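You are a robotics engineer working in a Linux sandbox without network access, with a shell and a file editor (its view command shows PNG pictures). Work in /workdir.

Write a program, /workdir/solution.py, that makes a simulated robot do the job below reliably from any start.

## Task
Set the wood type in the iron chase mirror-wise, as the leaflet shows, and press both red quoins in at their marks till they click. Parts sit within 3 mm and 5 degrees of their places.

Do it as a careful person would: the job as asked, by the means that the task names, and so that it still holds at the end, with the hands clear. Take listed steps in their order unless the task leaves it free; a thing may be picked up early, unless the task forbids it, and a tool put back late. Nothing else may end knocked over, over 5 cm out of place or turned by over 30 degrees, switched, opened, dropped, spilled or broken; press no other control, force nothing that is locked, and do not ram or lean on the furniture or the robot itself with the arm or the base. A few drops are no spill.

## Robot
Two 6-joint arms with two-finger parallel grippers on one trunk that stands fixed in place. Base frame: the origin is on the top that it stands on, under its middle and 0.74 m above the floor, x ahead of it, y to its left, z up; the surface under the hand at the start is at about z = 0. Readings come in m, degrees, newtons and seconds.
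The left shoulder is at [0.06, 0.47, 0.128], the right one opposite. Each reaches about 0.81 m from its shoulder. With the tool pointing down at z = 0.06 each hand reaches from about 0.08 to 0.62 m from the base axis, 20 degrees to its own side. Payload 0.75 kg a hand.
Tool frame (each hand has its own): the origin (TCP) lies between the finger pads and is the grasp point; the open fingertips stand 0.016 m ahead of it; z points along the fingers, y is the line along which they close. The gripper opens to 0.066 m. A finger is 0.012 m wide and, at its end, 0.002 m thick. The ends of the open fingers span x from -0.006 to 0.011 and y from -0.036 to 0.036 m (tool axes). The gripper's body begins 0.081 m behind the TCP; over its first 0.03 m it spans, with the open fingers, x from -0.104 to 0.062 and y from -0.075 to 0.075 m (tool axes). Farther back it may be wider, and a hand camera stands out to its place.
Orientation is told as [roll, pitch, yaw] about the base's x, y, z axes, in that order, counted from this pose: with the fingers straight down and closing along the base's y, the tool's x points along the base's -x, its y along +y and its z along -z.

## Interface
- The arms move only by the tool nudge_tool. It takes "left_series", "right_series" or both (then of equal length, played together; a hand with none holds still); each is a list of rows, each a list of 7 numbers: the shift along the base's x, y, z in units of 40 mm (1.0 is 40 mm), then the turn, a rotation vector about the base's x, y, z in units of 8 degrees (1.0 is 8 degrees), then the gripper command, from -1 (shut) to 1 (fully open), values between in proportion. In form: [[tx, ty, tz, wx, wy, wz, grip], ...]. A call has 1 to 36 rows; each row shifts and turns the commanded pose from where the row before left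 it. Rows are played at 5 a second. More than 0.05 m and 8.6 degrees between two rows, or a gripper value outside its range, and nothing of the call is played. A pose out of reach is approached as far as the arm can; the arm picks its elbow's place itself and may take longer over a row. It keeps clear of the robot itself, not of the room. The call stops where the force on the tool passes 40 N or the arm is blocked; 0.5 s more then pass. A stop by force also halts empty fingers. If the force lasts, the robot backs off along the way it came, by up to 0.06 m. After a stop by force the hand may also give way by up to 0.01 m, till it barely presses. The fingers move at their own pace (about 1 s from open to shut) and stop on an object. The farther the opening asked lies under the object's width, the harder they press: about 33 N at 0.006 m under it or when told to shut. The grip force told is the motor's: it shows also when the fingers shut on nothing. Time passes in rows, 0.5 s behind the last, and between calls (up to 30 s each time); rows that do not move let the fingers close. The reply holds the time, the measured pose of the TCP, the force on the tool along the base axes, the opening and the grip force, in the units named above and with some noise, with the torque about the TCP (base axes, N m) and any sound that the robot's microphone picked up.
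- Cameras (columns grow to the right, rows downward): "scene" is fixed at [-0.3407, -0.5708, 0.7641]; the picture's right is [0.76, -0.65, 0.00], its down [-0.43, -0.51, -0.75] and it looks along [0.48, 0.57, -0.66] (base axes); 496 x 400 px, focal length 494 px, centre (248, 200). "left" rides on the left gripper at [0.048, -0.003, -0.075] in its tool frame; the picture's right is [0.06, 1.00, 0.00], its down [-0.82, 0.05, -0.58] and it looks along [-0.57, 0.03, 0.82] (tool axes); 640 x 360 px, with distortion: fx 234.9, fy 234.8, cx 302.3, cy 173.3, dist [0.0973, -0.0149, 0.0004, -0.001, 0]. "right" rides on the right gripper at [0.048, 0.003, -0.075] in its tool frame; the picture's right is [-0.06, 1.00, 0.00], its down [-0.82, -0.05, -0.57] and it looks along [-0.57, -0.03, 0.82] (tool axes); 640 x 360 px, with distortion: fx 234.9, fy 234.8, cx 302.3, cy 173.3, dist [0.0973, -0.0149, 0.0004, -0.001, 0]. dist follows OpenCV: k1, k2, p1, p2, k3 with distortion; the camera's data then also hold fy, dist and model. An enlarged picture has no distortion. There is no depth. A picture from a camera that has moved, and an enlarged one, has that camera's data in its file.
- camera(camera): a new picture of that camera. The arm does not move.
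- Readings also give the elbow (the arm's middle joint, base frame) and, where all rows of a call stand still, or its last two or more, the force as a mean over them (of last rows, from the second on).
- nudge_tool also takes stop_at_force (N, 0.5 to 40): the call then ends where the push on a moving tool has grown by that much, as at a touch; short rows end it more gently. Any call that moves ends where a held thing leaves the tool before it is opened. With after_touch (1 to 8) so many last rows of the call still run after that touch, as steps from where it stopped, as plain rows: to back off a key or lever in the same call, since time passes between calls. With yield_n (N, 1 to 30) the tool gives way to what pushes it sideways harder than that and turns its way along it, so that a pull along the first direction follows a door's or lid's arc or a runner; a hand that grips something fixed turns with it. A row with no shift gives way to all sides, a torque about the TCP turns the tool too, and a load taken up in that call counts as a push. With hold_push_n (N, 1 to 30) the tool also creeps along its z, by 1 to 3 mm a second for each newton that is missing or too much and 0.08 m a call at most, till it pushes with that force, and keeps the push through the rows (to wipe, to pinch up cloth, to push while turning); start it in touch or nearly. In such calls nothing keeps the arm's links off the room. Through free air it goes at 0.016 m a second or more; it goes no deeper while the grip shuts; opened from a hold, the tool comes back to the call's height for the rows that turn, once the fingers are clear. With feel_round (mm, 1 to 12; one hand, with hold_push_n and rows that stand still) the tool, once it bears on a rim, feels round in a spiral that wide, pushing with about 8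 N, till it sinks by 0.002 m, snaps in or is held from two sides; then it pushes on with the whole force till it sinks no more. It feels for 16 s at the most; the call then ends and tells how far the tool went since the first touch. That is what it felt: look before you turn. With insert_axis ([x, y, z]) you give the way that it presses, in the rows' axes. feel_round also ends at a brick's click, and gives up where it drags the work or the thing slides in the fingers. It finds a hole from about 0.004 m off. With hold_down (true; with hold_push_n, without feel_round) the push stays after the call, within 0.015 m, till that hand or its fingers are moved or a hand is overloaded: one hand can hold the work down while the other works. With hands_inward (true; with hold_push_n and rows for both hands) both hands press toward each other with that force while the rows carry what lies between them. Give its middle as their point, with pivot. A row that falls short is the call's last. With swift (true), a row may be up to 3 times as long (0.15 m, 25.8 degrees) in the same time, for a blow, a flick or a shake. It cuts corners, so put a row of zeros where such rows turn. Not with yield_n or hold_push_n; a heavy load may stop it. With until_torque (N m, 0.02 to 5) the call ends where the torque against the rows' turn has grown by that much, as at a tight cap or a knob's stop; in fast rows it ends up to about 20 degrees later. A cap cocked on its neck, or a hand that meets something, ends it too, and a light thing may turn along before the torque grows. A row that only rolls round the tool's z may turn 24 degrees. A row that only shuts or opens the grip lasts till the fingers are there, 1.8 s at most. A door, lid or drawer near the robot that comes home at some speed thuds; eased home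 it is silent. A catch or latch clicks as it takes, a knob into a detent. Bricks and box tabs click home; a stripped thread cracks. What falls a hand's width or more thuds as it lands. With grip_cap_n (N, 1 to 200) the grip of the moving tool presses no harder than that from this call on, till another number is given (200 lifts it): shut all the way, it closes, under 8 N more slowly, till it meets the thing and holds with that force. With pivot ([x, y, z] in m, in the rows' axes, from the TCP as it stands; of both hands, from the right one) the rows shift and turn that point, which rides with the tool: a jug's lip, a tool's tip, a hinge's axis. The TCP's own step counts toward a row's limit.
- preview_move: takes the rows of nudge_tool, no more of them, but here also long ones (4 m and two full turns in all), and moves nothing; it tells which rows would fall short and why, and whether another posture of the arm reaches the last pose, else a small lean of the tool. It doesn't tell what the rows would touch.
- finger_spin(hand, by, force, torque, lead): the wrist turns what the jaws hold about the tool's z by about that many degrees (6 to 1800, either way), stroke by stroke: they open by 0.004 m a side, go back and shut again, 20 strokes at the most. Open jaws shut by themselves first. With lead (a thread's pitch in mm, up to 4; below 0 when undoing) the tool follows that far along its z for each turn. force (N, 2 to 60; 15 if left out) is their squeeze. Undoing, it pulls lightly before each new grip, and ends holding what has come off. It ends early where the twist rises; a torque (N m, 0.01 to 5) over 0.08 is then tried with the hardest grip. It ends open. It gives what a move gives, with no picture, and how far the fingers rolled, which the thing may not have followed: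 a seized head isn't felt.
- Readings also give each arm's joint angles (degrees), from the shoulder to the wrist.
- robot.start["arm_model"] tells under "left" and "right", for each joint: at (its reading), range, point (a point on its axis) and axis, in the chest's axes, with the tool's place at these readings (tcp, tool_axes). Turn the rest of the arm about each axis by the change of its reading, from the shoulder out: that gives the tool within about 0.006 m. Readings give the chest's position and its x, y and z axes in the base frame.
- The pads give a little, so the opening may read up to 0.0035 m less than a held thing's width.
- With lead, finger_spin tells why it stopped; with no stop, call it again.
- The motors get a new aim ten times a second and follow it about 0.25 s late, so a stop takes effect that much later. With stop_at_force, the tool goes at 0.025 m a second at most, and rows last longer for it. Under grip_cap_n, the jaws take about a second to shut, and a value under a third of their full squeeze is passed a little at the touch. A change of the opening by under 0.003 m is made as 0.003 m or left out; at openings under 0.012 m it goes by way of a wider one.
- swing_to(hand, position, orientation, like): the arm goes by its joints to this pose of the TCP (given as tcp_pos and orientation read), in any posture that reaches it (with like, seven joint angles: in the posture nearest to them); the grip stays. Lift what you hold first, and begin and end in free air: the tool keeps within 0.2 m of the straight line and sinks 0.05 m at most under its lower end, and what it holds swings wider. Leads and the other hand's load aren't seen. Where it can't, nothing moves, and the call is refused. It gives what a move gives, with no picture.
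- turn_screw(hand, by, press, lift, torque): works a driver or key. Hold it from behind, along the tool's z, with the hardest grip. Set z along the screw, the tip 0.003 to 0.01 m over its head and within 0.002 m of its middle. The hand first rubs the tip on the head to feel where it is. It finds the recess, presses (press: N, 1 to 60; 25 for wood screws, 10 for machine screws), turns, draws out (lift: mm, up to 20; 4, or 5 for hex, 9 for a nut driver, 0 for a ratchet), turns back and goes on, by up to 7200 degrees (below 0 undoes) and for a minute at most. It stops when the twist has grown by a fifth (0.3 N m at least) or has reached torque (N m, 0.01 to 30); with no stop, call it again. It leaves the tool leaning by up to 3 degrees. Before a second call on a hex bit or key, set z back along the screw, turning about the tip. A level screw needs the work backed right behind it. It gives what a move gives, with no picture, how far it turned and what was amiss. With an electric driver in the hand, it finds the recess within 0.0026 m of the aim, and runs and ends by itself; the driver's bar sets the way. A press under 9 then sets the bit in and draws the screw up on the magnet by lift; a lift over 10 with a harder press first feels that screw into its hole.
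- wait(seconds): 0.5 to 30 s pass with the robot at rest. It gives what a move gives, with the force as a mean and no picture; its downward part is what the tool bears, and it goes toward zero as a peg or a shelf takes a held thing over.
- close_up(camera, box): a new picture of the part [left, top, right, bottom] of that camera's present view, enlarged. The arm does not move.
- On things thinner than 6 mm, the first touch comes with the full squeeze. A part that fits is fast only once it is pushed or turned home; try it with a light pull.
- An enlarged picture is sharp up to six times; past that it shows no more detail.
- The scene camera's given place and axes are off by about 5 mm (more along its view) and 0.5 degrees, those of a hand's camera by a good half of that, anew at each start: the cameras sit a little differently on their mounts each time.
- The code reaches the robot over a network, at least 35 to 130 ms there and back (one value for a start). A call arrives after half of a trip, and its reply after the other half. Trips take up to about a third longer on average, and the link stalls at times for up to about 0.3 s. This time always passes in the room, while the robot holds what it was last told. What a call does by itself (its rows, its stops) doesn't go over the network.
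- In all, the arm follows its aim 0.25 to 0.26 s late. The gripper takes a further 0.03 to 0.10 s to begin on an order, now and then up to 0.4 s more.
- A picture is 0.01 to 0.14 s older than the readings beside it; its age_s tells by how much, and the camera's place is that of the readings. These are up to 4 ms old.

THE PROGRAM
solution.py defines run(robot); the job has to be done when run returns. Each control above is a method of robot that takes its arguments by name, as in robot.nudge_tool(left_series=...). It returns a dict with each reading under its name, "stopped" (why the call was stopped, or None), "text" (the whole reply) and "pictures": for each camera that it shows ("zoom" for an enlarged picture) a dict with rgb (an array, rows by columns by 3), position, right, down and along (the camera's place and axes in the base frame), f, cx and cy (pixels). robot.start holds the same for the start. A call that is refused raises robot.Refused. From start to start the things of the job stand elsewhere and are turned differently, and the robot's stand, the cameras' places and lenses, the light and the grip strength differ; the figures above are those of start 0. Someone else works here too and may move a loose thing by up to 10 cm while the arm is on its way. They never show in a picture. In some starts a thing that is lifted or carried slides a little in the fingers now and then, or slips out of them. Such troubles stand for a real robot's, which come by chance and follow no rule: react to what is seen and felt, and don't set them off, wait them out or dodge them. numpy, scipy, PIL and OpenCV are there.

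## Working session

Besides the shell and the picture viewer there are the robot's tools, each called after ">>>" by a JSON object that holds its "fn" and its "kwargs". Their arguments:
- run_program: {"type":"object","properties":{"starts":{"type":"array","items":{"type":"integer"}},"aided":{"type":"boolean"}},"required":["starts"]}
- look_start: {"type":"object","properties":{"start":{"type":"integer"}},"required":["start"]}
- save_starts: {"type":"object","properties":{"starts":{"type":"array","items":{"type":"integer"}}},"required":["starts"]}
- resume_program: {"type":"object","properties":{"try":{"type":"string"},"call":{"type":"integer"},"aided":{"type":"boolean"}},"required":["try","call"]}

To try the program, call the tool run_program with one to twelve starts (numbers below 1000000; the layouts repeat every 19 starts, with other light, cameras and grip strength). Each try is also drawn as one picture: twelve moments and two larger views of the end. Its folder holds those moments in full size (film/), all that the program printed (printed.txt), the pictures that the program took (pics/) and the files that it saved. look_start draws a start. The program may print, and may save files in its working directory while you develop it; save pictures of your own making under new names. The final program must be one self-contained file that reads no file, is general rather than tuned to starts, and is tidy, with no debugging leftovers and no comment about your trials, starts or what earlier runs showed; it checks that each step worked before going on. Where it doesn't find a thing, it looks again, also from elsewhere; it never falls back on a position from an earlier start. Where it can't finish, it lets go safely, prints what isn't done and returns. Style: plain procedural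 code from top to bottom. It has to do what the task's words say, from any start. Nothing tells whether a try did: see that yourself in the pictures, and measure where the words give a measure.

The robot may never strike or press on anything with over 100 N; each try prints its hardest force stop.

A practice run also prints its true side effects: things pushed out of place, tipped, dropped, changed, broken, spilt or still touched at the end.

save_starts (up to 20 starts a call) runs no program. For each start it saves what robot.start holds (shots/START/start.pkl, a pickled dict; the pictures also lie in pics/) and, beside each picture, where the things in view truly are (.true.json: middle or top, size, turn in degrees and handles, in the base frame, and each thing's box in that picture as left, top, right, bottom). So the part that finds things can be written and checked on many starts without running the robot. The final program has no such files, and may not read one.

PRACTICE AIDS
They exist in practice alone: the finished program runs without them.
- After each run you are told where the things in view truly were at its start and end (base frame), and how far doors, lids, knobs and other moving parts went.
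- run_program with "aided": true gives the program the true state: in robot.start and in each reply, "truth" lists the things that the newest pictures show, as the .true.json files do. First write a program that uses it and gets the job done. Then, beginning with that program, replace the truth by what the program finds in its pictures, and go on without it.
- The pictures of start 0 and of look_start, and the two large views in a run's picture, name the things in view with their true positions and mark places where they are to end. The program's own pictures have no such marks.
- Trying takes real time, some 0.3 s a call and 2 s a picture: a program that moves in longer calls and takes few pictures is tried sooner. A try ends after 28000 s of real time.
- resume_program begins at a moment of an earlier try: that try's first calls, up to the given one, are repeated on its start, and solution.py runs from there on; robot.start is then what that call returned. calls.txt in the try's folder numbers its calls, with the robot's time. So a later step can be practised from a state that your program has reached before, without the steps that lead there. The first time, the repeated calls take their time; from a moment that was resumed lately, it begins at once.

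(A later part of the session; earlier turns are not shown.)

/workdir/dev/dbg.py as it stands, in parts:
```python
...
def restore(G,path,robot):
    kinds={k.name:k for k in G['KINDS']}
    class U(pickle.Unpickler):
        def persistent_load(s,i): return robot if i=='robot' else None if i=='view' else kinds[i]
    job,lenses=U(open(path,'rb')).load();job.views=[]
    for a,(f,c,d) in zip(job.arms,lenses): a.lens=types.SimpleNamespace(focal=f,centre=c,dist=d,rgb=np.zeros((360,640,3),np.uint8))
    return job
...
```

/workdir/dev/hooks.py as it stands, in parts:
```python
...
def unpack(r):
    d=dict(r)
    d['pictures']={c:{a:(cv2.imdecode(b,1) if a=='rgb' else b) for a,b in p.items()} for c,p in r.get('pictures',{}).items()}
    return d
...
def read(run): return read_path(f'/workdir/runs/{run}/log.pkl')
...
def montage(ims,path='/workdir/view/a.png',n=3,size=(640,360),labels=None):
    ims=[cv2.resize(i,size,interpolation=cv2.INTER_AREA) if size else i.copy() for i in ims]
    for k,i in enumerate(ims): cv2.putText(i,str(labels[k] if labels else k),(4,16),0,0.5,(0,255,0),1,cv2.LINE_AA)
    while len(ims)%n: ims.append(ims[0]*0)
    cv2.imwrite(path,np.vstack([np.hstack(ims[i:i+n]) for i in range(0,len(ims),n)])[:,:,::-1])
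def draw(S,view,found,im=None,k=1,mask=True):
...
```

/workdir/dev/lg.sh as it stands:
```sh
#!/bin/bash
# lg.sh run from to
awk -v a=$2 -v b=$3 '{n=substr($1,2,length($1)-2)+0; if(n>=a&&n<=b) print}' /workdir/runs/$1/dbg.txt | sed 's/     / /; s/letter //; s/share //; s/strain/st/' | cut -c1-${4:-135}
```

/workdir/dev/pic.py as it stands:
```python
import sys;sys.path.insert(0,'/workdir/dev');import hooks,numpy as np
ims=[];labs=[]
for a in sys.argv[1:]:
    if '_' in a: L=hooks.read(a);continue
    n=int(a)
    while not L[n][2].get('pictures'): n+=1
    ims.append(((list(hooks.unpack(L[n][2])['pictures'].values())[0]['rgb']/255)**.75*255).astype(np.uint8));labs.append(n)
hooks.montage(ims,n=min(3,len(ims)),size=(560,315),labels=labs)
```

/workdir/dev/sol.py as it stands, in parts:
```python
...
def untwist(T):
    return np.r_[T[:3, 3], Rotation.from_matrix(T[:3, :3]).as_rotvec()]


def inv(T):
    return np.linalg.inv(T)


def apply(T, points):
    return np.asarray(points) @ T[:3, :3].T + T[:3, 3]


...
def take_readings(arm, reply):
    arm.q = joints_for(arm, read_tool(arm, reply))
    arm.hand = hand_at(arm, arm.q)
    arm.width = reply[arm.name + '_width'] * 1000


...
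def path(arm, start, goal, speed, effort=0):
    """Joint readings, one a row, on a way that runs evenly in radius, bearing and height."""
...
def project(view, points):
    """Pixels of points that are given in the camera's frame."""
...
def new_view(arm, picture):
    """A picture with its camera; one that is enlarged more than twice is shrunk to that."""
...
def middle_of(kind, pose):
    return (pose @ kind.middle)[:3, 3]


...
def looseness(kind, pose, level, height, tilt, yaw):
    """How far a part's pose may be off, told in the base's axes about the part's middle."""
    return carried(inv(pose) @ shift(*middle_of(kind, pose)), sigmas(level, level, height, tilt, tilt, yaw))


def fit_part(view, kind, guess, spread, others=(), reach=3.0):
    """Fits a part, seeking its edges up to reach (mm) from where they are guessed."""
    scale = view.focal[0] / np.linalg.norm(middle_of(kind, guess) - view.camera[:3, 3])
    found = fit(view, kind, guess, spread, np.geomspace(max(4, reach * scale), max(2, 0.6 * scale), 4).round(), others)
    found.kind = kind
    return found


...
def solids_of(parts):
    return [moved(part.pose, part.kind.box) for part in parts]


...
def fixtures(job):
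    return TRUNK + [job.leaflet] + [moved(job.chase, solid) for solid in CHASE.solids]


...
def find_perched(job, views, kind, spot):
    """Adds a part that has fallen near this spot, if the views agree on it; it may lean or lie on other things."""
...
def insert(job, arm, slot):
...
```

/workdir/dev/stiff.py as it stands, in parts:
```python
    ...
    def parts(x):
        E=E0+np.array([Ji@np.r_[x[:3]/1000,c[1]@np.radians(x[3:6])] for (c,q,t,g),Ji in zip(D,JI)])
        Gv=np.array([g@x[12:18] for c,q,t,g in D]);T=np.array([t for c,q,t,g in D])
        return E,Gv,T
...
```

>>> {"fn": "run_program", "kwargs": {"starts": [4105,4104,4107,4108,4109,4110,4111,4112]}}

```text
start 4105: the program ran to its end; ended at 906 s after 362 calls; force stops 0; side effects: none; picture: runs/044_start4105/film.png
truly, at the start (base frame, m): letter p block middle [0.139, -0.233, 0.012], turned -25.0 degrees; letter o block middle [0.191, 0.216, 0.012], turned 89.0 degrees; letter t block middle [0.452, -0.183, 0.012], turned 75.0 degrees; wide spacer middle [0.335, 0.281, 0.008], turned 119.0 degrees; ampersand block middle [0.174, -0.119, 0.012], turned 169.0 degrees; thin reglet middle [0.402, 0.249, 0.008], turned 90.0 degrees; letter p block middle [0.305, 0.2, 0.012], turned -90.0 degrees; letter r block middle [0.148, 0.0, 0.012], turned 123.0 degrees; letter i block middle [0.273, 0.293, 0.012], turned -33.0 degrees; letter n block middle [0.454, -0.032, 0.012], turned 158.0 degrees; letter t block middle [0.048, 0.107, 0.012], turned 30.0 degrees; letter s block middle [0.21, -0.272, 0.012], turned 113.0 degrees; narrow spacer middle [0.082, 0.216, 0.008], turned -137.0 degrees; thick reglet middle [0.416, -0.308, 0.008], turned 169.0 degrees; wedge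 quoin middle [0.43, 0.099, 0.008], turned -100.0 degrees; wedge quoin middle [0.448, -0.107, 0.008], turned 113.0 degrees
truly, at the end (base frame, m): letter p block middle [0.139, -0.233, 0.012], turned -25.0 degrees; letter o block middle [0.191, 0.216, 0.012], turned 89.0 degrees; wide spacer middle [0.177, 0.012, 0.022], turned 110.0 degrees; ampersand block middle [0.318, 0.068, 0.024], turned -90.0 degrees; thin reglet middle [0.402, 0.249, 0.008], turned 90.0 degrees; letter p block middle [0.305, 0.2, 0.012], turned -90.0 degrees; letter r block middle [0.147, 0.0, 0.012], turned 122.0 degrees; letter i block middle [0.273, 0.293, 0.012], turned -33.0 degrees; letter n block middle [0.454, -0.032, 0.012], turned 158.0 degrees; letter t block middle [0.048, 0.107, 0.012], turned 30.0 degrees; letter s block middle [0.21, -0.272, 0.012], turned 113.0 degrees; narrow spacer middle [0.082, 0.216, 0.008], turned -137.0 degrees; thick reglet middle [0.416, -0.308, 0.008], turned 169.0 degrees; wedge quoin middle [0.43, 0.099, 0.008], turned -100.0 degrees; wedge quoin middle [0.448, -0.107, 0.008], turned 113.0 degrees; letter k block middle [0.308, -0.384, 0.012], turned -87.0 degrees
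[151] Trouble: DROP wide spacer at -82 1 -42
[243] Trouble: the wide spacer is not where it was
[261] Trouble: the narrow spacer lies otherwise than thought
[343] Trouble: the wide spacer is not where it was
[356] Trouble: the wide spacer is nowhere to be seen
[356] Trouble: the wide spacer is nowhere to be seen
[356] Trouble: the wide spacer is nowhere to be seen
[356] Trouble: the wide spacer is nowhere to be seen
[356] Trouble: the wide spacer is nowhere to be seen
[356] Trouble: the wide spacer is nowhere to be seen
[356] Trouble: the wide spacer is nowhere to be seen
[356] Trouble: the wide spacer is nowhere to be seen
[362] Not done: the letter & is not in its place; the wide spacer is not in its place; the letter S is not in its place; the letter T is not in its place; the letter O is not in its place; the letter P is not in its place; the thin reglet is not in its place; the narrow spacer is not in its place; the letter S is not in its place; the letter T is not in its place; the letter N is not in its place; the letter I is not in its place; the letter R is not in its place; the letter P is not in its place; the thick reglet is not in its place; the quoin is not in its place; the quoin is not in its place; 0 of the 2 quoins clicked home. The last trouble: the wide spacer is nowhere to be seen.

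start 4104: the program ran to its end; ended at 1665 s after 835 calls; force stops 0; side effects: none; picture: runs/044_start4104/film.png
truly, at the start (base frame, m): letter p block middle [0.109, -0.023, 0.012], turned 157.0 degrees; letter o block middle [0.318, 0.181, 0.012], turned 28.0 degrees; letter t block middle [0.366, -0.162, 0.012], turned 69.0 degrees; letter s block middle [0.446, 0.377, 0.012], turned -167.0 degrees; wide spacer middle [0.424, 0.047, 0.008], turned -162.0 degrees; ampersand block middle [0.289, -0.214, 0.012], turned 163.0 degrees; thin reglet middle [0.266, 0.317, 0.008], turned 141.0 degrees; letter p block middle [0.014, 0.31, 0.012], turned 65.0 degrees; letter r block middle [0.504, -0.312, 0.012], turned 177.0 degrees; letter i block middle [0.159, 0.295, 0.012], turned -111.0 degrees; letter n block middle [0.158, -0.152, 0.012], turned -13.0 degrees; letter t block middle [0.097, 0.174, 0.012], turned 144.0 degrees; letter s block middle [0.326, -0.283, 0.012], turned 133.0 degrees; narrow spacer middle [0.147, 0.074, 0.008], turned 179.0 degrees; thick reglet middle [0.056, -0.241, 0.008], turned -98.0 degrees; wedge quoin middle [0.386, 0.152, 0.008], turned -175.0 degrees
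truly, at the end (base frame, m): letter p block middle [0.325, -0.072, 0.024], turned -90.0 degrees; letter o block middle [0.325, -0.042, 0.024], turned 90.0 degrees; letter t block middle [0.325, -0.014, 0.024], turned -90.0 degrees; letter s block middle [0.274, 0.057, 0.024], turned -90.0 degrees; wide spacer middle [0.325, 0.038, 0.02], turned -90.0 degrees; ampersand block middle [0.325, 0.068, 0.024], turned -90.0 degrees; thin reglet middle [0.3, 0.0, 0.02], turned 90.0 degrees; letter p block middle [0.274, -0.072, 0.024], turned -90.0 degrees; letter r block middle [0.274, -0.044, 0.024], turned -90.0 degrees; letter i block middle [0.274, -0.022, 0.024], turned 90.0 degrees; letter n block middle [0.274, 0.002, 0.024], turned -90.0 degrees; letter t block middle [0.274, 0.031, 0.024], turned -90.0 degrees; letter s block middle [0.325, 0.011, 0.024], turned -90.0 degrees; narrow spacer middle [0.274, 0.078, 0.02], turned -90.0 degrees; thick reglet middle [0.247, 0.0, 0.02], turned -90.0 degrees; wedge quoin middle [0.232, 0.045, 0.023], turned 90.0 degrees
[126] Trouble: DROP letter & at -67 13 15
[179] Trouble: DROP wide spacer at -58 -40 -35
[254] Trouble: DROP letter S at -71 -65 26
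[475] Trouble: DROP letter T at 37 34 16
[835] The forme is set, and both quoins have clicked home.

start 4107: the program ran to its end; ended at 1792 s after 888 calls; force stops 1, the hardest at 49 N; side effects: none; picture: runs/044_start4107/film.png
truly, at the start (base frame, m): letter p block middle [0.402, 0.0, 0.012], turned -166.0 degrees; letter o block middle [0.256, -0.187, 0.012], turned 82.0 degrees; letter t block middle [0.029, -0.251, 0.012], turned 1.0 degrees; letter s block middle [0.258, 0.451, 0.012], turned -44.0 degrees; wide spacer middle [0.34, 0.256, 0.008], turned 25.0 degrees; ampersand block middle [0.467, -0.056, 0.012], turned 140.0 degrees; thin reglet middle [0.169, 0.196, 0.008], turned -144.0 degrees; letter p block middle [0.043, 0.31, 0.012], turned -30.0 degrees; letter r block middle [0.526, -0.254, 0.012], turned -118.0 degrees; letter i block middle [0.132, -0.018, 0.012], turned 99.0 degrees; letter n block middle [0.046, -0.161, 0.012], turned -177.0 degrees; letter t block middle [0.345, 0.19, 0.012], turned 0.0 degrees; letter s block middle [0.299, -0.292, 0.012], turned 43.0 degrees; narrow spacer middle [0.397, 0.294, 0.008], turned -141.0 degrees; thick reglet middle [0.383, -0.261, 0.008], turned 84.0 degrees; wedge quoin middle [0.438, 0.173, 0.008], turned 149.0 degrees
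truly, at the end (base frame, m): letter p block middle [0.321, -0.072, 0.024], turned -90.0 degrees; letter o block middle [0.319, -0.042, 0.024], turned 91.0 degrees; letter t block middle [0.029, -0.251, 0.012], turned 1.0 degrees; letter s block middle [0.276, -0.058, 0.024], turned -73.0 degrees; wide spacer middle [0.319, 0.038, 0.02], turned -90.0 degrees; ampersand block middle [0.317, 0.069, 0.024], turned -90.0 degrees; thin reglet middle [0.208, 0.258, 0.008], turned 136.0 degrees; letter p block middle [0.043, 0.31, 0.012], turned -30.0 degrees; letter r block middle [0.526, -0.254, 0.012], turned -118.0 degrees; letter i block middle [0.132, -0.018, 0.012], turned 99.0 degrees; letter n block middle [0.046, -0.161, 0.012], turned -177.0 degrees; letter t block middle [0.317, -0.014, 0.024], turned -90.0 degrees; letter s block middle [0.314, 0.012, 0.024], turned -90.0 degrees; narrow spacer middle [0.397, 0.294, 0.008], turned -141.0 degrees; thick reglet middle [0.383, -0.261, 0.008], turned 84.0 degrees; wedge quoin middle [0.438, 0.173, 0.008], turned 149.0 degrees
[174] Trouble: DROP letter S at 33 31 22
[208] Trouble: something is in the way of the left hand
[254] Trouble: the letter S is not where it was set down
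[307] Trouble: something is in the way of the right hand
[312] Trouble: the right arm was stopped: stopped in row 5 (right hand): the force on the tool passed its limit at 49 N (the readings are from after the stop); the commanded pose is now the measured one
[436] Trouble: DROP thin reglet at -10 30 43
[483] Trouble: the thin reglet does not go down into its place
[527] Trouble: something is in the way of the left hand
[572] Trouble: the thin reglet does not go down into its place
[616] Trouble: the thin reglet does not go down into its place
[661] Trouble: the thin reglet does not go down into its place
[706] Trouble: the thin reglet does not go down into its place
[751] Trouble: the thin reglet does not go down into its place
[762] Trouble: the thin reglet lies otherwise than thought
[829] Trouble: the thin reglet does not go down into its place
[873] Trouble: the thin reglet does not go down into its place
[888] Not done: the letter & is not in its place; the wide spacer is not in its place; the letter S is not in its place; the letter T is not in its place; the letter O is not in its place; the letter P is not in its place; the thin reglet is not in its place; the narrow spacer is not in its place; the letter S is not in its place; the letter T is not in its place; the letter N is not in its place; the letter I is not in its place; the letter R is not in its place; the letter P is not in its place; the thick reglet is not in its place; the quoin is not in its place; the quoin is not in its place; 0 of the 2 quoins clicked home. The last trouble: the thin reglet does not go down into its place.

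start 4108: the program ran to its end; ended at 1738 s after 877 calls; force stops 0; side effects: none; picture: runs/044_start4108/film.png
truly, at the start (base frame, m): letter p block middle [0.118, -0.015, 0.012], turned -54.0 degrees; letter o block middle [0.428, 0.399, 0.012], turned 123.0 degrees; letter t block middle [0.465, -0.147, 0.012], turned 57.0 degrees; letter s block middle [0.065, 0.125, 0.012], turned 108.0 degrees; wide spacer middle [0.46, 0.136, 0.008], turned -43.0 degrees; ampersand block middle [0.238, -0.27, 0.012], turned -114.0 degrees; thin reglet middle [0.281, 0.341, 0.008], turned 180.0 degrees; letter p block middle [0.26, 0.246, 0.012], turned 31.0 degrees; letter r block middle [0.464, -0.282, 0.012], turned -45.0 degrees; letter i block middle [0.392, 0.229, 0.012], turned 163.0 degrees; letter n block middle [0.27, -0.183, 0.012], turned -63.0 degrees; letter t block middle [0.316, 0.392, 0.012], turned -26.0 degrees; letter s block middle [0.161, -0.091, 0.012], turned 13.0 degrees; narrow spacer middle [0.136, 0.08, 0.008], turned -140.0 degrees; thick reglet middle [0.36, -0.262, 0.008], turned -83.0 degrees; wedge quoin middle [0.411, 0.053, 0.008], turned -64.0 degrees
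truly, at the end (base frame, m): letter p block middle [0.325, -0.072, 0.024], turned -90.0 degrees; letter o block middle [0.325, -0.043, 0.024], turned 90.0 degrees; letter t block middle [0.325, -0.015, 0.024], turned -90.0 degrees; letter s block middle [0.274, 0.057, 0.024], turned -90.0 degrees; wide spacer middle [0.325, 0.037, 0.02], turned -90.0 degrees; ampersand block middle [0.325, 0.068, 0.024], turned -90.0 degrees; thin reglet middle [0.3, 0.0, 0.02], turned 90.0 degrees; letter p block middle [0.274, -0.072, 0.024], turned -90.0 degrees; letter r block middle [0.274, -0.043, 0.024], turned -90.0 degrees; letter i block middle [0.274, -0.021, 0.024], turned 90.0 degrees; letter n block middle [0.274, 0.002, 0.024], turned -90.0 degrees; letter t block middle [0.274, 0.031, 0.024], turned -90.0 degrees; letter s block middle [0.325, 0.011, 0.024], turned -90.0 degrees; narrow spacer middle [0.274, 0.078, 0.02], turned -90.0 degrees; thick reglet middle [0.247, 0.0, 0.02], turned 90.0 degrees; wedge quoin middle [0.232, 0.045, 0.023], turned 90.0 degrees
[115] Trouble: the letter & is not where it was
[190] Trouble: DROP letter S at -24 -60 1
[298] Trouble: DROP letter P at -62 21 -8
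[496] Trouble: DROP letter I at 4 90 -11
[561] Trouble: DROP letter R at -82 -57 0
[589] Trouble: the letter R lies otherwise than thought
[877] The forme is set, and both quoins have clicked home.

start 4109: the program ran to its end; ended at 1737 s after 905 calls; force stops 0; side effects: none; picture: runs/044_start4109/film.png
truly, at the start (base frame, m): letter p block middle [0.223, -0.188, 0.012], turned 102.0 degrees; letter o block middle [0.253, 0.351, 0.012], turned 111.0 degrees; letter t block middle [0.368, -0.101, 0.012], turned -67.0 degrees; letter s block middle [0.061, 0.271, 0.012], turned 98.0 degrees; wide spacer middle [0.232, 0.272, 0.008], turned 72.0 degrees; ampersand block middle [0.418, 0.11, 0.012], turned -18.0 degrees; thin reglet middle [0.38, 0.316, 0.008], turned -93.0 degrees; letter p block middle [0.244, 0.536, 0.012], turned 77.0 degrees; letter r block middle [0.124, -0.024, 0.012], turned -13.0 degrees; letter i block middle [0.456, 0.244, 0.012], turned -125.0 degrees; letter n block middle [0.449, -0.059, 0.012], turned 56.0 degrees; letter t block middle [0.148, 0.115, 0.012], turned -70.0 degrees; letter s block middle [0.133, -0.175, 0.012], turned -33.0 degrees; narrow spacer middle [0.335, 0.381, 0.008], turned 20.0 degrees; thick reglet middle [0.458, -0.222, 0.008], turned 44.0 degrees; wedge quoin middle [0.455, 0.175, 0.008], turned -154.0 degrees
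truly, at the end (base frame, m): letter p block middle [0.325, -0.022, 0.024], turned -90.0 degrees; letter o block middle [0.325, 0.008, 0.024], turned 90.0 degrees; letter t block middle [0.274, 0.081, 0.024], turned -90.0 degrees; letter s block middle [0.274, 0.107, 0.024], turned -90.0 degrees; wide spacer middle [0.325, 0.087, 0.02], turned -90.0 degrees; ampersand block middle [0.325, 0.118, 0.024], turned -90.0 degrees; thin reglet middle [0.3, 0.05, 0.02], turned 90.0 degrees; letter p block middle [0.274, -0.022, 0.024], turned -90.0 degrees; letter r block middle [0.274, 0.007, 0.024], turned -90.0 degrees; letter i block middle [0.274, 0.029, 0.024], turned 90.0 degrees; letter n block middle [0.274, 0.052, 0.024], turned -90.0 degrees; letter t block middle [0.325, 0.036, 0.024], turned -90.0 degrees; letter s block middle [0.325, 0.061, 0.024], turned -90.0 degrees; narrow spacer middle [0.274, 0.128, 0.02], turned 90.0 degrees; thick reglet middle [0.247, 0.05, 0.02], turned 90.0 degrees; wedge quoin middle [0.232, 0.005, 0.023], turned 90.0 degrees
[197] Trouble: DROP letter T at 6 19 -12
[370] Trouble: DROP letter S at 66 74 4
[510] Trouble: DROP letter I at -36 40 -11
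[773] Trouble: DROP quoin at -29 16 -9
[905] The forme is set, and both quoins have clicked home.

start 4110: the program ran to its end; ended at 1766 s after 883 calls; force stops 0; side effects: none; picture: runs/044_start4110/film.png
truly, at the start (base frame, m): letter p block middle [0.458, -0.266, 0.012], turned -179.0 degrees; letter o block middle [0.176, 0.303, 0.012], turned -3.0 degrees; letter t block middle [0.252, -0.237, 0.012], turned -179.0 degrees; letter s block middle [0.447, 0.303, 0.012], turned 95.0 degrees; wide spacer middle [0.413, 0.37, 0.008], turned -107.0 degrees; ampersand block middle [0.069, -0.199, 0.012], turned -66.0 degrees; thin reglet middle [0.428, 0.182, 0.008], turned 63.0 degrees; letter p block middle [0.109, -0.092, 0.012], turned 138.0 degrees; letter r block middle [0.451, -0.346, 0.012], turned -142.0 degrees; letter i block middle [0.365, 0.298, 0.012], turned 78.0 degrees; letter n block middle [0.165, -0.266, 0.012], turned 104.0 degrees; letter t block middle [0.096, 0.257, 0.012], turned 26.0 degrees; letter s block middle [0.163, -0.175, 0.012], turned 61.0 degrees; narrow spacer middle [0.319, 0.369, 0.008], turned -131.0 degrees; thick reglet middle [0.338, -0.294, 0.008], turned -76.0 degrees; wedge quoin middle [0.433, -0.048, 0.008], turned -132.0 degrees
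truly, at the end (base frame, m): letter p block middle [0.274, -0.122, 0.024], turned -90.0 degrees; letter o block middle [0.325, -0.093, 0.024], turned -90.0 degrees; letter t block middle [0.325, -0.064, 0.024], turned -90.0 degrees; letter s block middle [0.274, 0.006, 0.024], turned -90.0 degrees; wide spacer middle [0.325, -0.013, 0.02], turned -90.0 degrees; ampersand block middle [0.325, 0.018, 0.024], turned -90.0 degrees; thin reglet middle [0.3, -0.05, 0.02], turned 90.0 degrees; letter p block middle [0.325, -0.122, 0.024], turned -90.0 degrees; letter r block middle [0.274, -0.093, 0.024], turned -90.0 degrees; letter i block middle [0.274, -0.071, 0.024], turned 90.0 degrees; letter n block middle [0.274, -0.048, 0.024], turned -90.0 degrees; letter t block middle [0.274, -0.019, 0.024], turned -90.0 degrees; letter s block middle [0.325, -0.039, 0.024], turned -90.0 degrees; narrow spacer middle [0.274, 0.028, 0.02], turned 90.0 degrees; thick reglet middle [0.247, -0.05, 0.02], turned 90.0 degrees; wedge quoin middle [0.232, -0.005, 0.023], turned 90.0 degrees
[125] Trouble: DROP letter & at 23 -6 -34
[246] Trouble: the letter O is not where it was
[315] Trouble: DROP letter P at -81 80 24
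[493] Trouble: DROP letter T at -38 16 -26
[550] Trouble: DROP letter N at -78 85 -40
[883] The forme is set, and both quoins have clicked home.

start 4111: the program ran to its end; ended at 1838 s after 946 calls; force stops 0; side effects: none; picture: runs/044_start4111/film.png
truly, at the start (base frame, m): letter p block middle [0.06, -0.328, 0.012], turned -147.0 degrees; letter o block middle [0.331, 0.422, 0.012], turned 82.0 degrees; letter t block middle [0.085, -0.223, 0.012], turned 150.0 degrees; letter s block middle [0.336, 0.201, 0.012], turned -8.0 degrees; wide spacer middle [0.464, -0.028, 0.008], turned -72.0 degrees; ampersand block middle [0.122, -0.143, 0.012], turned 111.0 degrees; thin reglet middle [0.396, 0.339, 0.008], turned -92.0 degrees; letter p block middle [0.148, 0.372, 0.012], turned 16.0 degrees; letter r block middle [0.48, -0.2, 0.012], turned 143.0 degrees; letter i block middle [0.158, 0.014, 0.012], turned 3.0 degrees; letter n block middle [0.362, -0.237, 0.012], turned -4.0 degrees; letter t block middle [0.445, 0.236, 0.012], turned 148.0 degrees; letter s block middle [0.258, -0.256, 0.012], turned 171.0 degrees; narrow spacer middle [0.241, 0.247, 0.008], turned -70.0 degrees; thick reglet middle [0.36, -0.318, 0.008], turned -3.0 degrees; wedge quoin middle [0.494, 0.096, 0.008], turned 75.0 degrees
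truly, at the end (base frame, m): letter p block middle [0.325, -0.072, 0.024], turned -90.0 degrees; letter o block middle [0.325, -0.042, 0.024], turned -90.0 degrees; letter t block middle [0.274, 0.031, 0.024], turned -90.0 degrees; letter s block middle [0.325, 0.011, 0.024], turned -90.0 degrees; wide spacer middle [0.325, 0.037, 0.02], turned -90.0 degrees; ampersand block middle [0.325, 0.068, 0.024], turned -90.0 degrees; thin reglet middle [0.3, 0.0, 0.02], turned 90.0 degrees; letter p block middle [0.274, -0.072, 0.024], turned -90.0 degrees; letter r block middle [0.274, -0.043, 0.024], turned -90.0 degrees; letter i block middle [0.274, -0.022, 0.024], turned -90.0 degrees; letter n block middle [0.274, 0.002, 0.024], turned -90.0 degrees; letter t block middle [0.325, -0.014, 0.024], turned -90.0 degrees; letter s block middle [0.274, 0.057, 0.024], turned -90.0 degrees; narrow spacer middle [0.274, 0.078, 0.02], turned -90.0 degrees; thick reglet middle [0.247, 0.0, 0.02], turned 90.0 degrees; wedge quoin middle [0.232, 0.045, 0.023], turned 90.0 degrees
[225] Trouble: DROP letter O at 15 17 19
[350] Trouble: DROP thin reglet at -36 -47 17
[389] Trouble: the left arm was stopped: out of reach
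[453] Trouble: DROP narrow spacer at -82 -27 34
[561] Trouble: DROP letter N at -41 -41 -13
[946] The forme is set, and both quoins have clicked home.

start 4112: the program ran to its end; ended at 1676 s after 831 calls; force stops 0; side effects: none; picture: runs/044_start4112/film.png
truly, at the start (base frame, m): letter p block middle [0.268, -0.215, 0.012], turned 152.0 degrees; letter o block middle [0.328, 0.3, 0.012], turned 130.0 degrees; letter t block middle [0.384, -0.184, 0.012], turned -60.0 degrees; letter s block middle [0.158, 0.315, 0.012], turned -119.0 degrees; wide spacer middle [0.032, 0.276, 0.008], turned -137.0 degrees; ampersand block middle [0.111, -0.129, 0.012], turned 51.0 degrees; thin reglet middle [0.185, 0.215, 0.008], turned -17.0 degrees; letter p block middle [0.458, 0.117, 0.012], turned -16.0 degrees; letter r block middle [0.106, -0.223, 0.012], turned -137.0 degrees; letter i block middle [0.317, 0.202, 0.012], turned -82.0 degrees; letter n block middle [0.46, -0.22, 0.012], turned -104.0 degrees; letter t block middle [0.22, 0.382, 0.012], turned -86.0 degrees; letter s block middle [0.388, -0.276, 0.012], turned 159.0 degrees; narrow spacer middle [0.392, 0.19, 0.008], turned -87.0 degrees; thick reglet middle [0.473, -0.013, 0.008], turned 95.0 degrees; wedge quoin middle [0.393, 0.116, 0.008], turned -86.0 degrees
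truly, at the end (base frame, m): letter p block middle [0.325, -0.072, 0.024], turned -90.0 degrees; letter o block middle [0.325, -0.042, 0.024], turned -90.0 degrees; letter t block middle [0.325, -0.014, 0.024], turned -90.0 degrees; letter s block middle [0.274, 0.056, 0.024], turned -90.0 degrees; wide spacer middle [0.325, 0.038, 0.02], turned 90.0 degrees; ampersand block middle [0.325, 0.068, 0.024], turned -90.0 degrees; thin reglet middle [0.3, 0.0, 0.02], turned 90.0 degrees; letter p block middle [0.274, -0.072, 0.024], turned -90.0 degrees; letter r block middle [0.274, -0.044, 0.024], turned -90.0 degrees; letter i block middle [0.274, -0.022, 0.024], turned -90.0 degrees; letter n block middle [0.274, 0.002, 0.024], turned -90.0 degrees; letter t block middle [0.274, 0.031, 0.024], turned -90.0 degrees; letter s block middle [0.325, 0.012, 0.024], turned -90.0 degrees; narrow spacer middle [0.274, 0.078, 0.02], turned 90.0 degrees; thick reglet middle [0.247, 0.0, 0.02], turned -90.0 degrees; wedge quoin middle [0.232, -0.045, 0.023], turned 90.0 degrees
[124] Trouble: DROP letter & at -74 17 16
[409] Trouble: DROP letter N at 16 -77 22
[466] Trouble: the letter N lies otherwise than thought
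[502] Trouble: DROP letter I at -54 6 -8
[523] Trouble: the letter I lies otherwise than thought
[700] Trouble: DROP thick reglet at -64 -73 18
[831] The forme is set, and both quoins have clicked home.
```

```bash
cd /workdir; dev/lg.sh 044_start4107 170 490 170 | awk '/perch/{n++; if(n>3) next} !/perch/{n=0} {print}' | grep -vE "chase " | cut -c1-170 | head -90
```

```text
[171] grip S 0.90 n 308 st 0.2 | moved 0.1 0.1 0.5 0.1 -0.2 0.1 | grip -0.5 0.1 10.7 15.6 -0.2 179.3 w 41.0
[174] !! Trouble: DROP S at 33 31 22
[188] perch 180 0.57 3 321.5 1.1 38.5 139.0 -109.3 12.8
[188] perch 180 0.56 4 321.6 0.7 38.1 105.7 133.5 -6.7
[188] perch 179 0.57 3 321.6 0.8 37.9 105.0 133.7 -5.3
[188] S 258.1 451.6 0.4 1.1 -0.2 -44.5 left cost 0.0 grip 0.0 0.0 11.0 0.0 0.0 180.0  t 735
[191] identify S 0.84 n 391 st 0.9 | 259.0 451.9 0.2 0.4 -0.6 -44.3
[193] second S 0.83 n 367 st 0.2 | 259.1 451.8 0.3 0.5 -0.4 -44.3
[197] grip S 0.89 n 281 st 0.4 | moved 0.5 -0.0 -0.3 0.3 -0.4 0.1 | grip -0.2 -0.0 10.5 -0.4 -0.4 179.9 w 41.0
[199] grip S 0.89 n 281 st 0.1 | moved 0.2 0.0 0.3 0.0 0.3 0.1 | grip -0.1 0.0 10.2 -0.0 -0.4 179.9 w 41.0
[208] !! Trouble: something is in the way of the left hand
[214] grip S 0.87 n 229 st 16.6 | moved 1.7 0.4 7.2 -2.0 22.6 -0.3 | grip -1.3 0.2 2.9 -35.2 -2.6 -176.3 w 41.3
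[219] S 119.9 225.9 0.0 0.0 0.0 -48.6 left cost 0.0 grip 0.0 0.0 11.0 0.0 0.0 180.0  t 830
[222] identify S 0.85 n 391 st 1.1 | 120.6 226.2 0.5 0.2 -0.6 -48.3
[224] second S 0.83 n 367 st 0.2 | 120.7 226.4 0.2 0.3 -0.5 -48.3
[228] grip S 0.84 n 283 st 0.4 | moved 0.2 0.0 -0.5 0.2 -0.6 0.1 | grip -0.0 0.0 11.6 -1.0 -0.3 179.9 w 41.0
[230] grip S 0.90 n 283 st 0.2 | moved 0.1 -0.0 0.2 -0.1 0.2 0.2 | grip 0.1 0.0 11.4 -0.7 -0.2 179.7 w 41.0
[239] low 2.9 -0.8 0.5 -0.2 0.4 -0.1
[240] left 2.1 -1.5 -0.6 -0.1 -0.3 -0.5
[241] down 1.9 -1.8 -2.0 -0.3 -0.0 -0.1
[247] place S 0.32 n 343 st 0.9 | 32.2 9.7 -0.2 0.2 0.1 -89.1
[247] place S 0.33 n 336 st 2.6 | 33.0 11.0 0.1 -0.1 0.0 -82.1
[250] place S 0.23 n 374 st 4.1 | 38.6 8.1 0.1 0.0 0.3 -88.2
[254] place S 0.32 n 334 st 1.7 | 34.7 10.8 0.2 0.2 -0.1 -89.3
[254] place S 0.38 n 326 st 5.8 | 34.6 11.6 0.6 -0.6 -0.3 -89.1
[254] !! Trouble: the S is not where it was set down
[267] perch 352 0.57 4 324.7 -31.0 26.5 -65.7 -73.9 -64.6
[267] perch 344 0.56 4 324.6 -30.7 26.6 -74.6 66.5 72.5
[267] perch 456 0.72 6 322.7 -11.1 25.8 71.8 -65.9 75.1
[267] S 322.7 -11.1 25.9 64.2 70.0 -65.1 right cost 18.0 grip -0.2 0.0 11.5 81.7 -0.0 -160.4 via 466.0 -325.9 0.0 0.0 0.0 79.0 t 951
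[271] identify S 0.81 n 158 st 1.6 | 324.1 -11.7 24.4 64.0 71.1 -65.2
[273] second S 0.85 n 156 st 0.2 | 323.8 -11.7 24.1 64.0 71.2 -65.2
[280] grip S 0.82 n 91 st 1.8 | moved 0.9 -0.1 0.2 -0.2 0.0 -0.7 | grip -1.3 -0.1 11.6 81.2 -0.8 -160.1 w 41.3
[284] grip S 0.75 n 91 st 0.2 | moved 0.0 -0.0 0.1 0.1 0.3 -0.2 | grip -1.1 -0.1 11.5 80.7 -0.8 -160.1 w 41.3
[289] S 464.7 -324.8 0.0 0.0 0.0 79.0 right cost 0.4 grip 0.0 0.0 11.0 0.0 0.0 0.0  t 1012
[293] identify S 0.90 n 391 st 0.7 | 466.1 -325.8 -0.4 -0.2 0.2 80.0
[295] second S 0.89 n 381 st 0.1 | 466.5 -325.8 -0.5 -0.2 0.2 80.1
[299] grip S 0.86 n 285 st 0.5 | moved 0.8 0.1 -0.5 0.1 -0.2 -0.1 | grip -0.1 -0.1 11.5 -0.1 0.2 0.1 w 41.0
[301] grip S 0.86 n 285 st 0.0 | moved 0.1 0.0 0.2 0.1 0.0 -0.0 | grip -0.3 -0.1 11.3 -0.2 0.2 0.1 w 41.0
[307] !! Trouble: something is in the way of the right hand
[311] grip S 0.92 n 250 st 34.7 | moved 0.7 0.0 12.2 -0.9 0.1 -0.2 | grip -1.0 0.0 -0.9 0.6 0.1 0.3 w 41.0
[312] !! Trouble: the right arm was stopped: stopped in row 5 (right hand): the force on the tool passed its limit at 49 N (the readings are from after the stop); the com
[316] grip S 0.88 n 249 st 0.0 | moved 0.0 -0.0 0.1 -0.1 0.2 0.0 | grip -1.0 0.1 -0.9 0.7 -0.1 0.3 w 41.0
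[321] S 126.8 66.2 0.0 0.0 0.0 -64.1 right cost 0.4 grip 0.0 0.0 11.0 0.0 0.0 0.0  t 1088
[324] identify S 0.87 n 391 st 1.3 | 126.5 65.2 1.4 0.4 0.4 -64.1
[326] second S 0.86 n 380 st 0.1 | 126.2 65.2 1.3 0.4 0.3 -64.1
[330] grip S 0.87 n 286 st 0.9 | moved -1.0 0.0 -0.8 0.1 -0.4 -0.2 | grip 0.0 -0.0 12.3 -0.1 0.5 0.2 w 41.0
[332] grip S 0.86 n 286 st 0.0 | moved 0.1 0.0 0.2 -0.0 0.1 -0.1 | grip -0.0 -0.1 12.1 -0.1 0.4 0.2 w 41.0
[335] low 4.0 -0.2 3.1 -0.0 -0.2 0.0
[336] left -0.8 -1.3 4.5 -0.1 -0.3 0.0
[337] down -0.9 -1.5 0.6 -0.1 0.0 0.0
[343] place S 0.89 n 391 st 3.9 | 30.8 10.7 0.4 0.1 0.5 -90.0
[343] T 346.1 189.2 0.3 -0.3 -0.8 -0.7 left cost 0.6 grip 0.0 0.0 11.0 0.0 0.0 0.0  t 1123
[348] identify T 0.88 n 340 st 0.4 | 345.5 189.2 0.7 -0.2 -0.1 -0.5
[350] second T 0.93 n 331 st 0.5 | 345.7 189.4 0.3 -0.2 -0.3 -0.5
[354] grip T 0.90 n 240 st 0.2 | moved -0.6 -0.0 -0.1 -0.1 -0.3 -0.1 | grip 0.6 0.0 10.6 0.1 0.3 0.1 w 41.0
[357] grip T 0.84 n 240 st 0.1 | moved 0.0 0.1 0.1 0.1 -0.3 0.1 | grip 0.5 -0.0 10.5 -0.0 0.6 -0.0 w 41.0
[361] low 4.3 -0.4 2.4 -0.0 0.0 0.3
[362] left -0.4 -0.1 2.0 -0.1 0.1 0.0
[363] down -0.2 -0.5 -0.2 -0.2 -0.1 0.0
[369] place T 0.81 n 340 st 3.5 | 31.6 -15.4 0.3 0.3 0.3 -90.1
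[369] O 256.1 -187.5 0.3 -0.1 -0.6 81.7 right cost 0.0 grip 0.0 0.0 11.0 0.0 0.0 0.0  t 1181
[373] identify O 0.84 n 400 st 0.3 | 255.0 -187.2 -0.5 0.5 -0.2 -98.5
[375] second O 0.85 n 374 st 1.3 | 254.9 -187.2 -0.9 0.3 -0.5 -98.5
[379] grip O 0.88 n 283 st 0.3 | moved -0.5 -0.0 0.2 -0.1 -0.4 -0.2 | grip 0.9 0.0 10.0 0.1 0.4 0.2 w 41.0
[381] grip O 0.87 n 284 st 0.0 | moved 0.1 0.0 0.1 -0.0 -0.1 -0.1 | grip 0.8 -0.0 9.8 0.1 0.5 0.3 w 41.0
[385] low 4.4 -0.3 3.5 -0.0 0.1 0.0
[386] left -1.4 -0.9 4.2 -0.0 0.0 0.2
[387] down -1.3 -0.6 -0.1 -0.1 0.0 0.1
[393] place O 0.86 n 358 st 1.5 | 32.2 -42.4 0.3 0.1 0.1 -89.9
[393] P 401.6 -1.2 0.3 1.0 -0.6 -166.8 right cost 0.7 grip 0.0 0.0 11.4 15.7 -0.0 179.3  t 1233
[396] identify P 0.86 n 371 st 0.8 | 402.4 -1.6 0.2 0.0 0.2 -166.4
[398] second P 0.86 n 371 st 0.2 | 402.5 -1.4 -0.1 0.2 0.3 -166.5
[403] grip P 0.81 n 291 st 0.2 | moved 0.3 0.0 -0.2 0.0 0.4 -0.2 | grip 0.6 0.0 11.9 -16.2 0.1 -179.1 w 41.0
[408] grip P 0.90 n 290 st 0.0 | moved 0.0 -0.0 0.0 -0.1 -0.0 0.1 | grip 0.6 0.0 11.9 -16.1 -0.1 -179.2 w 41.0
[413] low 2.8 -0.3 13.6 0.0 -0.0 0.0
[414] left -2.7 -0.1 15.5 -0.1 0.4 0.2
[415] down -2.6 0.6 0.3 0.1 0.1 0.1
[421] place P 0.90 n 268 st 2.6 | 34.8 -71.9 0.0 0.0 0.2 -90.0
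[421] thin reglet 169.6 197.1 0.2 0.2 -1.2 -144.2 left cost 0.0 grip 0.0 0.0 7.5 0.0 0.0 180.0  t 1300
[425] identify thin reglet 0.67 n 360 st 0.1 | 169.8 196.6 0.0 -0.0 0.1 35.9
[427] second thin reglet 0.71 n 267 st 0.6 | 169.9 196.5 -0.7 -0.1 -0.0 -144.0
[433] grip thin reglet 0.90 n 202 st 1.4 | moved 1.6 -0.0 0.0 -0.0 0.6 0.2 | grip 2.0 -0.0 7.4 1.0 0.0 179.8 w 7.4
[436] !! Trouble: DROP thin reglet at -10 30 43
[449] perch 1164 0.89 4 275.3 26.2 32.9 -10.7 -3.7 133.5
[449] perch 1163 0.89 4 275.3 26.1 32.9 -10.7 -3.7 133.5
[449] perch 1164 0.89 4 275.4 26.0 32.7 -10.5 -3.8 133.5
[449] thin reglet 275.4 26.0 32.7 -10.5 -3.8 133.5 left cost 0.8 grip 0.0 0.0 7.5 0.0 0.0 180.0  t 1397
[452] identify thin reglet 0.83 n 347 st 0.9 | 275.7 26.4 30.5 3.1 -9.5 -46.1
[454] second thin reglet 0.80 n 259 st 0.0 | 275.8 26.5 30.6 3.1 -9.5 -46.2
```

```bash
cd /workdir; dev/lg.sh 044_start4105 148 360 170 | awk '/perch/{n++; if(n>5) next} !/perch/{n=0} {print}' | cut -c1-170 | head -30; python3 dev/pic.py 044_start4105 154 156 158 160 162 164
```

```text
[148] grip wide spacer 0.82 n 165 st 0.5 | moved -0.8 0.0 -0.6 -0.0 -0.3 0.1 | grip -1.1 0.0 7.5 -0.3 0.1 179.9 w 41.1
[151] !! Trouble: DROP wide spacer at -82 1 -42
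[164] perch 17 0.46 0 211.4 46.2 20.5 0.4 -2.4 0.6
[164] perch 13 0.45 0 211.3 46.2 20.3 3.5 0.9 -179.5
[164] perch 43 0.48 0 213.1 2.9 20.3 3.9 3.8 179.2
[164] perch 38 0.47 0 213.1 2.9 20.3 -2.2 2.4 -0.7
[164] perch 24 0.46 0 216.9 -21.2 33.2 -127.0 6.7 127.1
[240] wide spacer 175.3 22.3 0.1 0.4 -0.1 -162.7 left cost 0.5 grip 0.0 0.0 7.5 0.0 0.0 180.0  t 833
[243] identify wide spacer 0.62 n 70 st 0.9 | 168.1 9.9 -0.5 0.0 0.0 -70.1
[243] !! Trouble: the wide spacer is not where it was
[257] perch 60 0.54 0 214.9 64.5 34.5 127.4 -3.6 -124.5
[257] perch 60 0.55 0 198.8 64.6 34.2 -2.0 88.7 -2.6
[257] perch 21 0.47 0 209.8 66.0 20.0 0.1 -3.3 -0.7
[257] perch 27 0.47 0 209.7 66.2 20.2 -5.1 -0.5 179.1
[257] perch 17 0.44 0 211.9 5.7 20.2 1.3 -1.9 -179.5
[257] wide spacer 77.9 213.9 0.0 -0.0 -0.1 -135.7 left cost 0.3 grip 0.0 0.0 7.5 0.0 0.0 0.0  t 885
[261] identify narrow spacer 0.96 n 190 st 1.3 | 77.7 214.0 -0.1 0.5 0.3 -136.4
[261] !! Trouble: the narrow spacer lies otherwise than thought
[339] wide spacer 187.7 17.9 0.0 -0.1 -0.1 174.4 left cost 2.2 grip 0.0 0.0 7.9 0.0 -10.0 0.0  t 1081
[343] identify narrow spacer 0.32 n 124 st 0.3 | 194.9 26.9 0.1 -0.0 0.0 -179.4
[343] !! Trouble: the wide spacer is not where it was
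[356] perch 20 0.46 0 210.2 63.3 21.2 -0.8 -2.6 -1.7
[356] perch 21 0.46 0 210.3 63.4 21.2 -4.3 0.9 177.9
[356] perch 53 0.47 0 211.0 -22.5 16.6 1.4 -4.1 0.4
[356] perch 54 0.48 0 210.9 -22.5 16.6 6.3 1.7 -179.6
[356] perch 36 0.50 0 215.1 63.1 33.9 125.2 -3.7 -127.7
[356] !! Trouble: the wide spacer is nowhere to be seen
[356] !! Trouble: the wide spacer is nowhere to be seen
[356] !! Trouble: the wide spacer is nowhere to be seen
[356] !! Trouble: the wide spacer is nowhere to be seen
```

View /workdir/view/a.png

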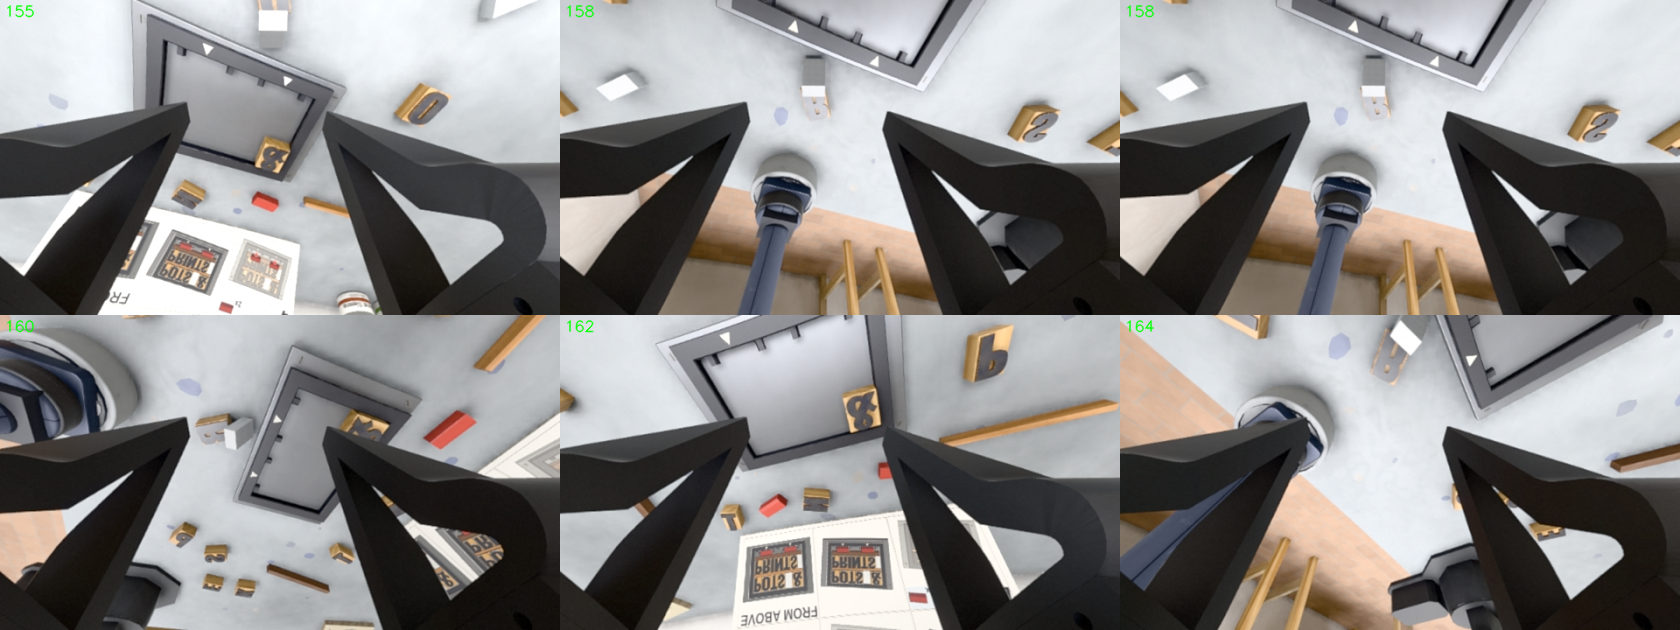

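```bash
cd /workdir; cat > dev/r23.py <<'EOF'
import sys;sys.path.insert(0,'/workdir/dev')
import hooks,dbg,numpy as np,cv2,glob,time,re
import sol as S
def cases(run):
    L=hooks.read(run)
    for f in sorted(glob.glob(f'/workdir/runs/{run}/jobs/*.pkl')):
        job=dbg.restore(vars(S),f,None)
        if not job.lost: continue
        views=[];arms={a.name:a for a in job.arms}
        for name,k,r in L[job.n+1:job.n+40]:
            if name=='close_up' or len(views)==6: break
            if name=='nudge_tool':
                for a in job.arms: S.take_readings(a,r)
            if name=='camera':
                a=arms[k['camera']]
                if a.hand[2,3]<150: break
                views.append(S.new_view(a,hooks.unpack(r)['pictures'][k['camera']]))
        yield job,views
if __name__=='__main__':
    ims=[]
    for spec in sys.argv[1:]:
        run,_,at=spec.partition(':')
        for job,views in cases(run):
            if at and abs(job.n-int(at))>4: continue
            lost=job.lost[-1];kind=lost.kind;n=len(job.parts);t=time.time();T=[];spot=S.middle_of(kind,lost.pose)
            S.trace=lambda w,P: T.append((w,P))
            S.find_perched(job,views,kind,spot)
            T.sort(key=lambda t:-float(t[0].split()[1]))
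            print(run,job.n,kind.name,len(views),'FOUND' if len(job.parts)>n else 'none',np.round(S.untwist(T[0][1])/(1,1,1,S.DEG,S.DEG,S.DEG)).astype(int),[t[0][6:] for t in T[:7]],flush=True)
            for v in views:
                fd=S.fit_part(v,kind,T[0][1],S.looseness(kind,T[0][1],.1,.1,.1,.1),S.solids_of(job.parts[:n])+S.fixtures(job))
                uv=S.project(v,S.apply(S.inv(v.camera),(spot*(1,1,0.5))[None]))[0].astype(int).clip(0,(639,359))
                im=cv2.copyMakeBorder(hooks.draw(S,v,fd,k=3),210,210,210,210,0);ims.append(im[uv[1]*3:uv[1]*3+420,uv[0]*3:uv[0]*3+420])
    hooks.montage(ims[:12],n=3 if len(ims)<=6 else 6,size=(420,420) if len(ims)<=6 else (260,260))
EOF
python3 dev/r23.py 044_start4107:175
```

```text
044_start4107 174 letter S 6 none [320  11  26  51  61 -65] ['225 0.62 4', '180 0.57 3', '180 0.56 4', '179 0.57 3', '175 0.59 3', '171 0.58 3', '169 0.56 3']
```

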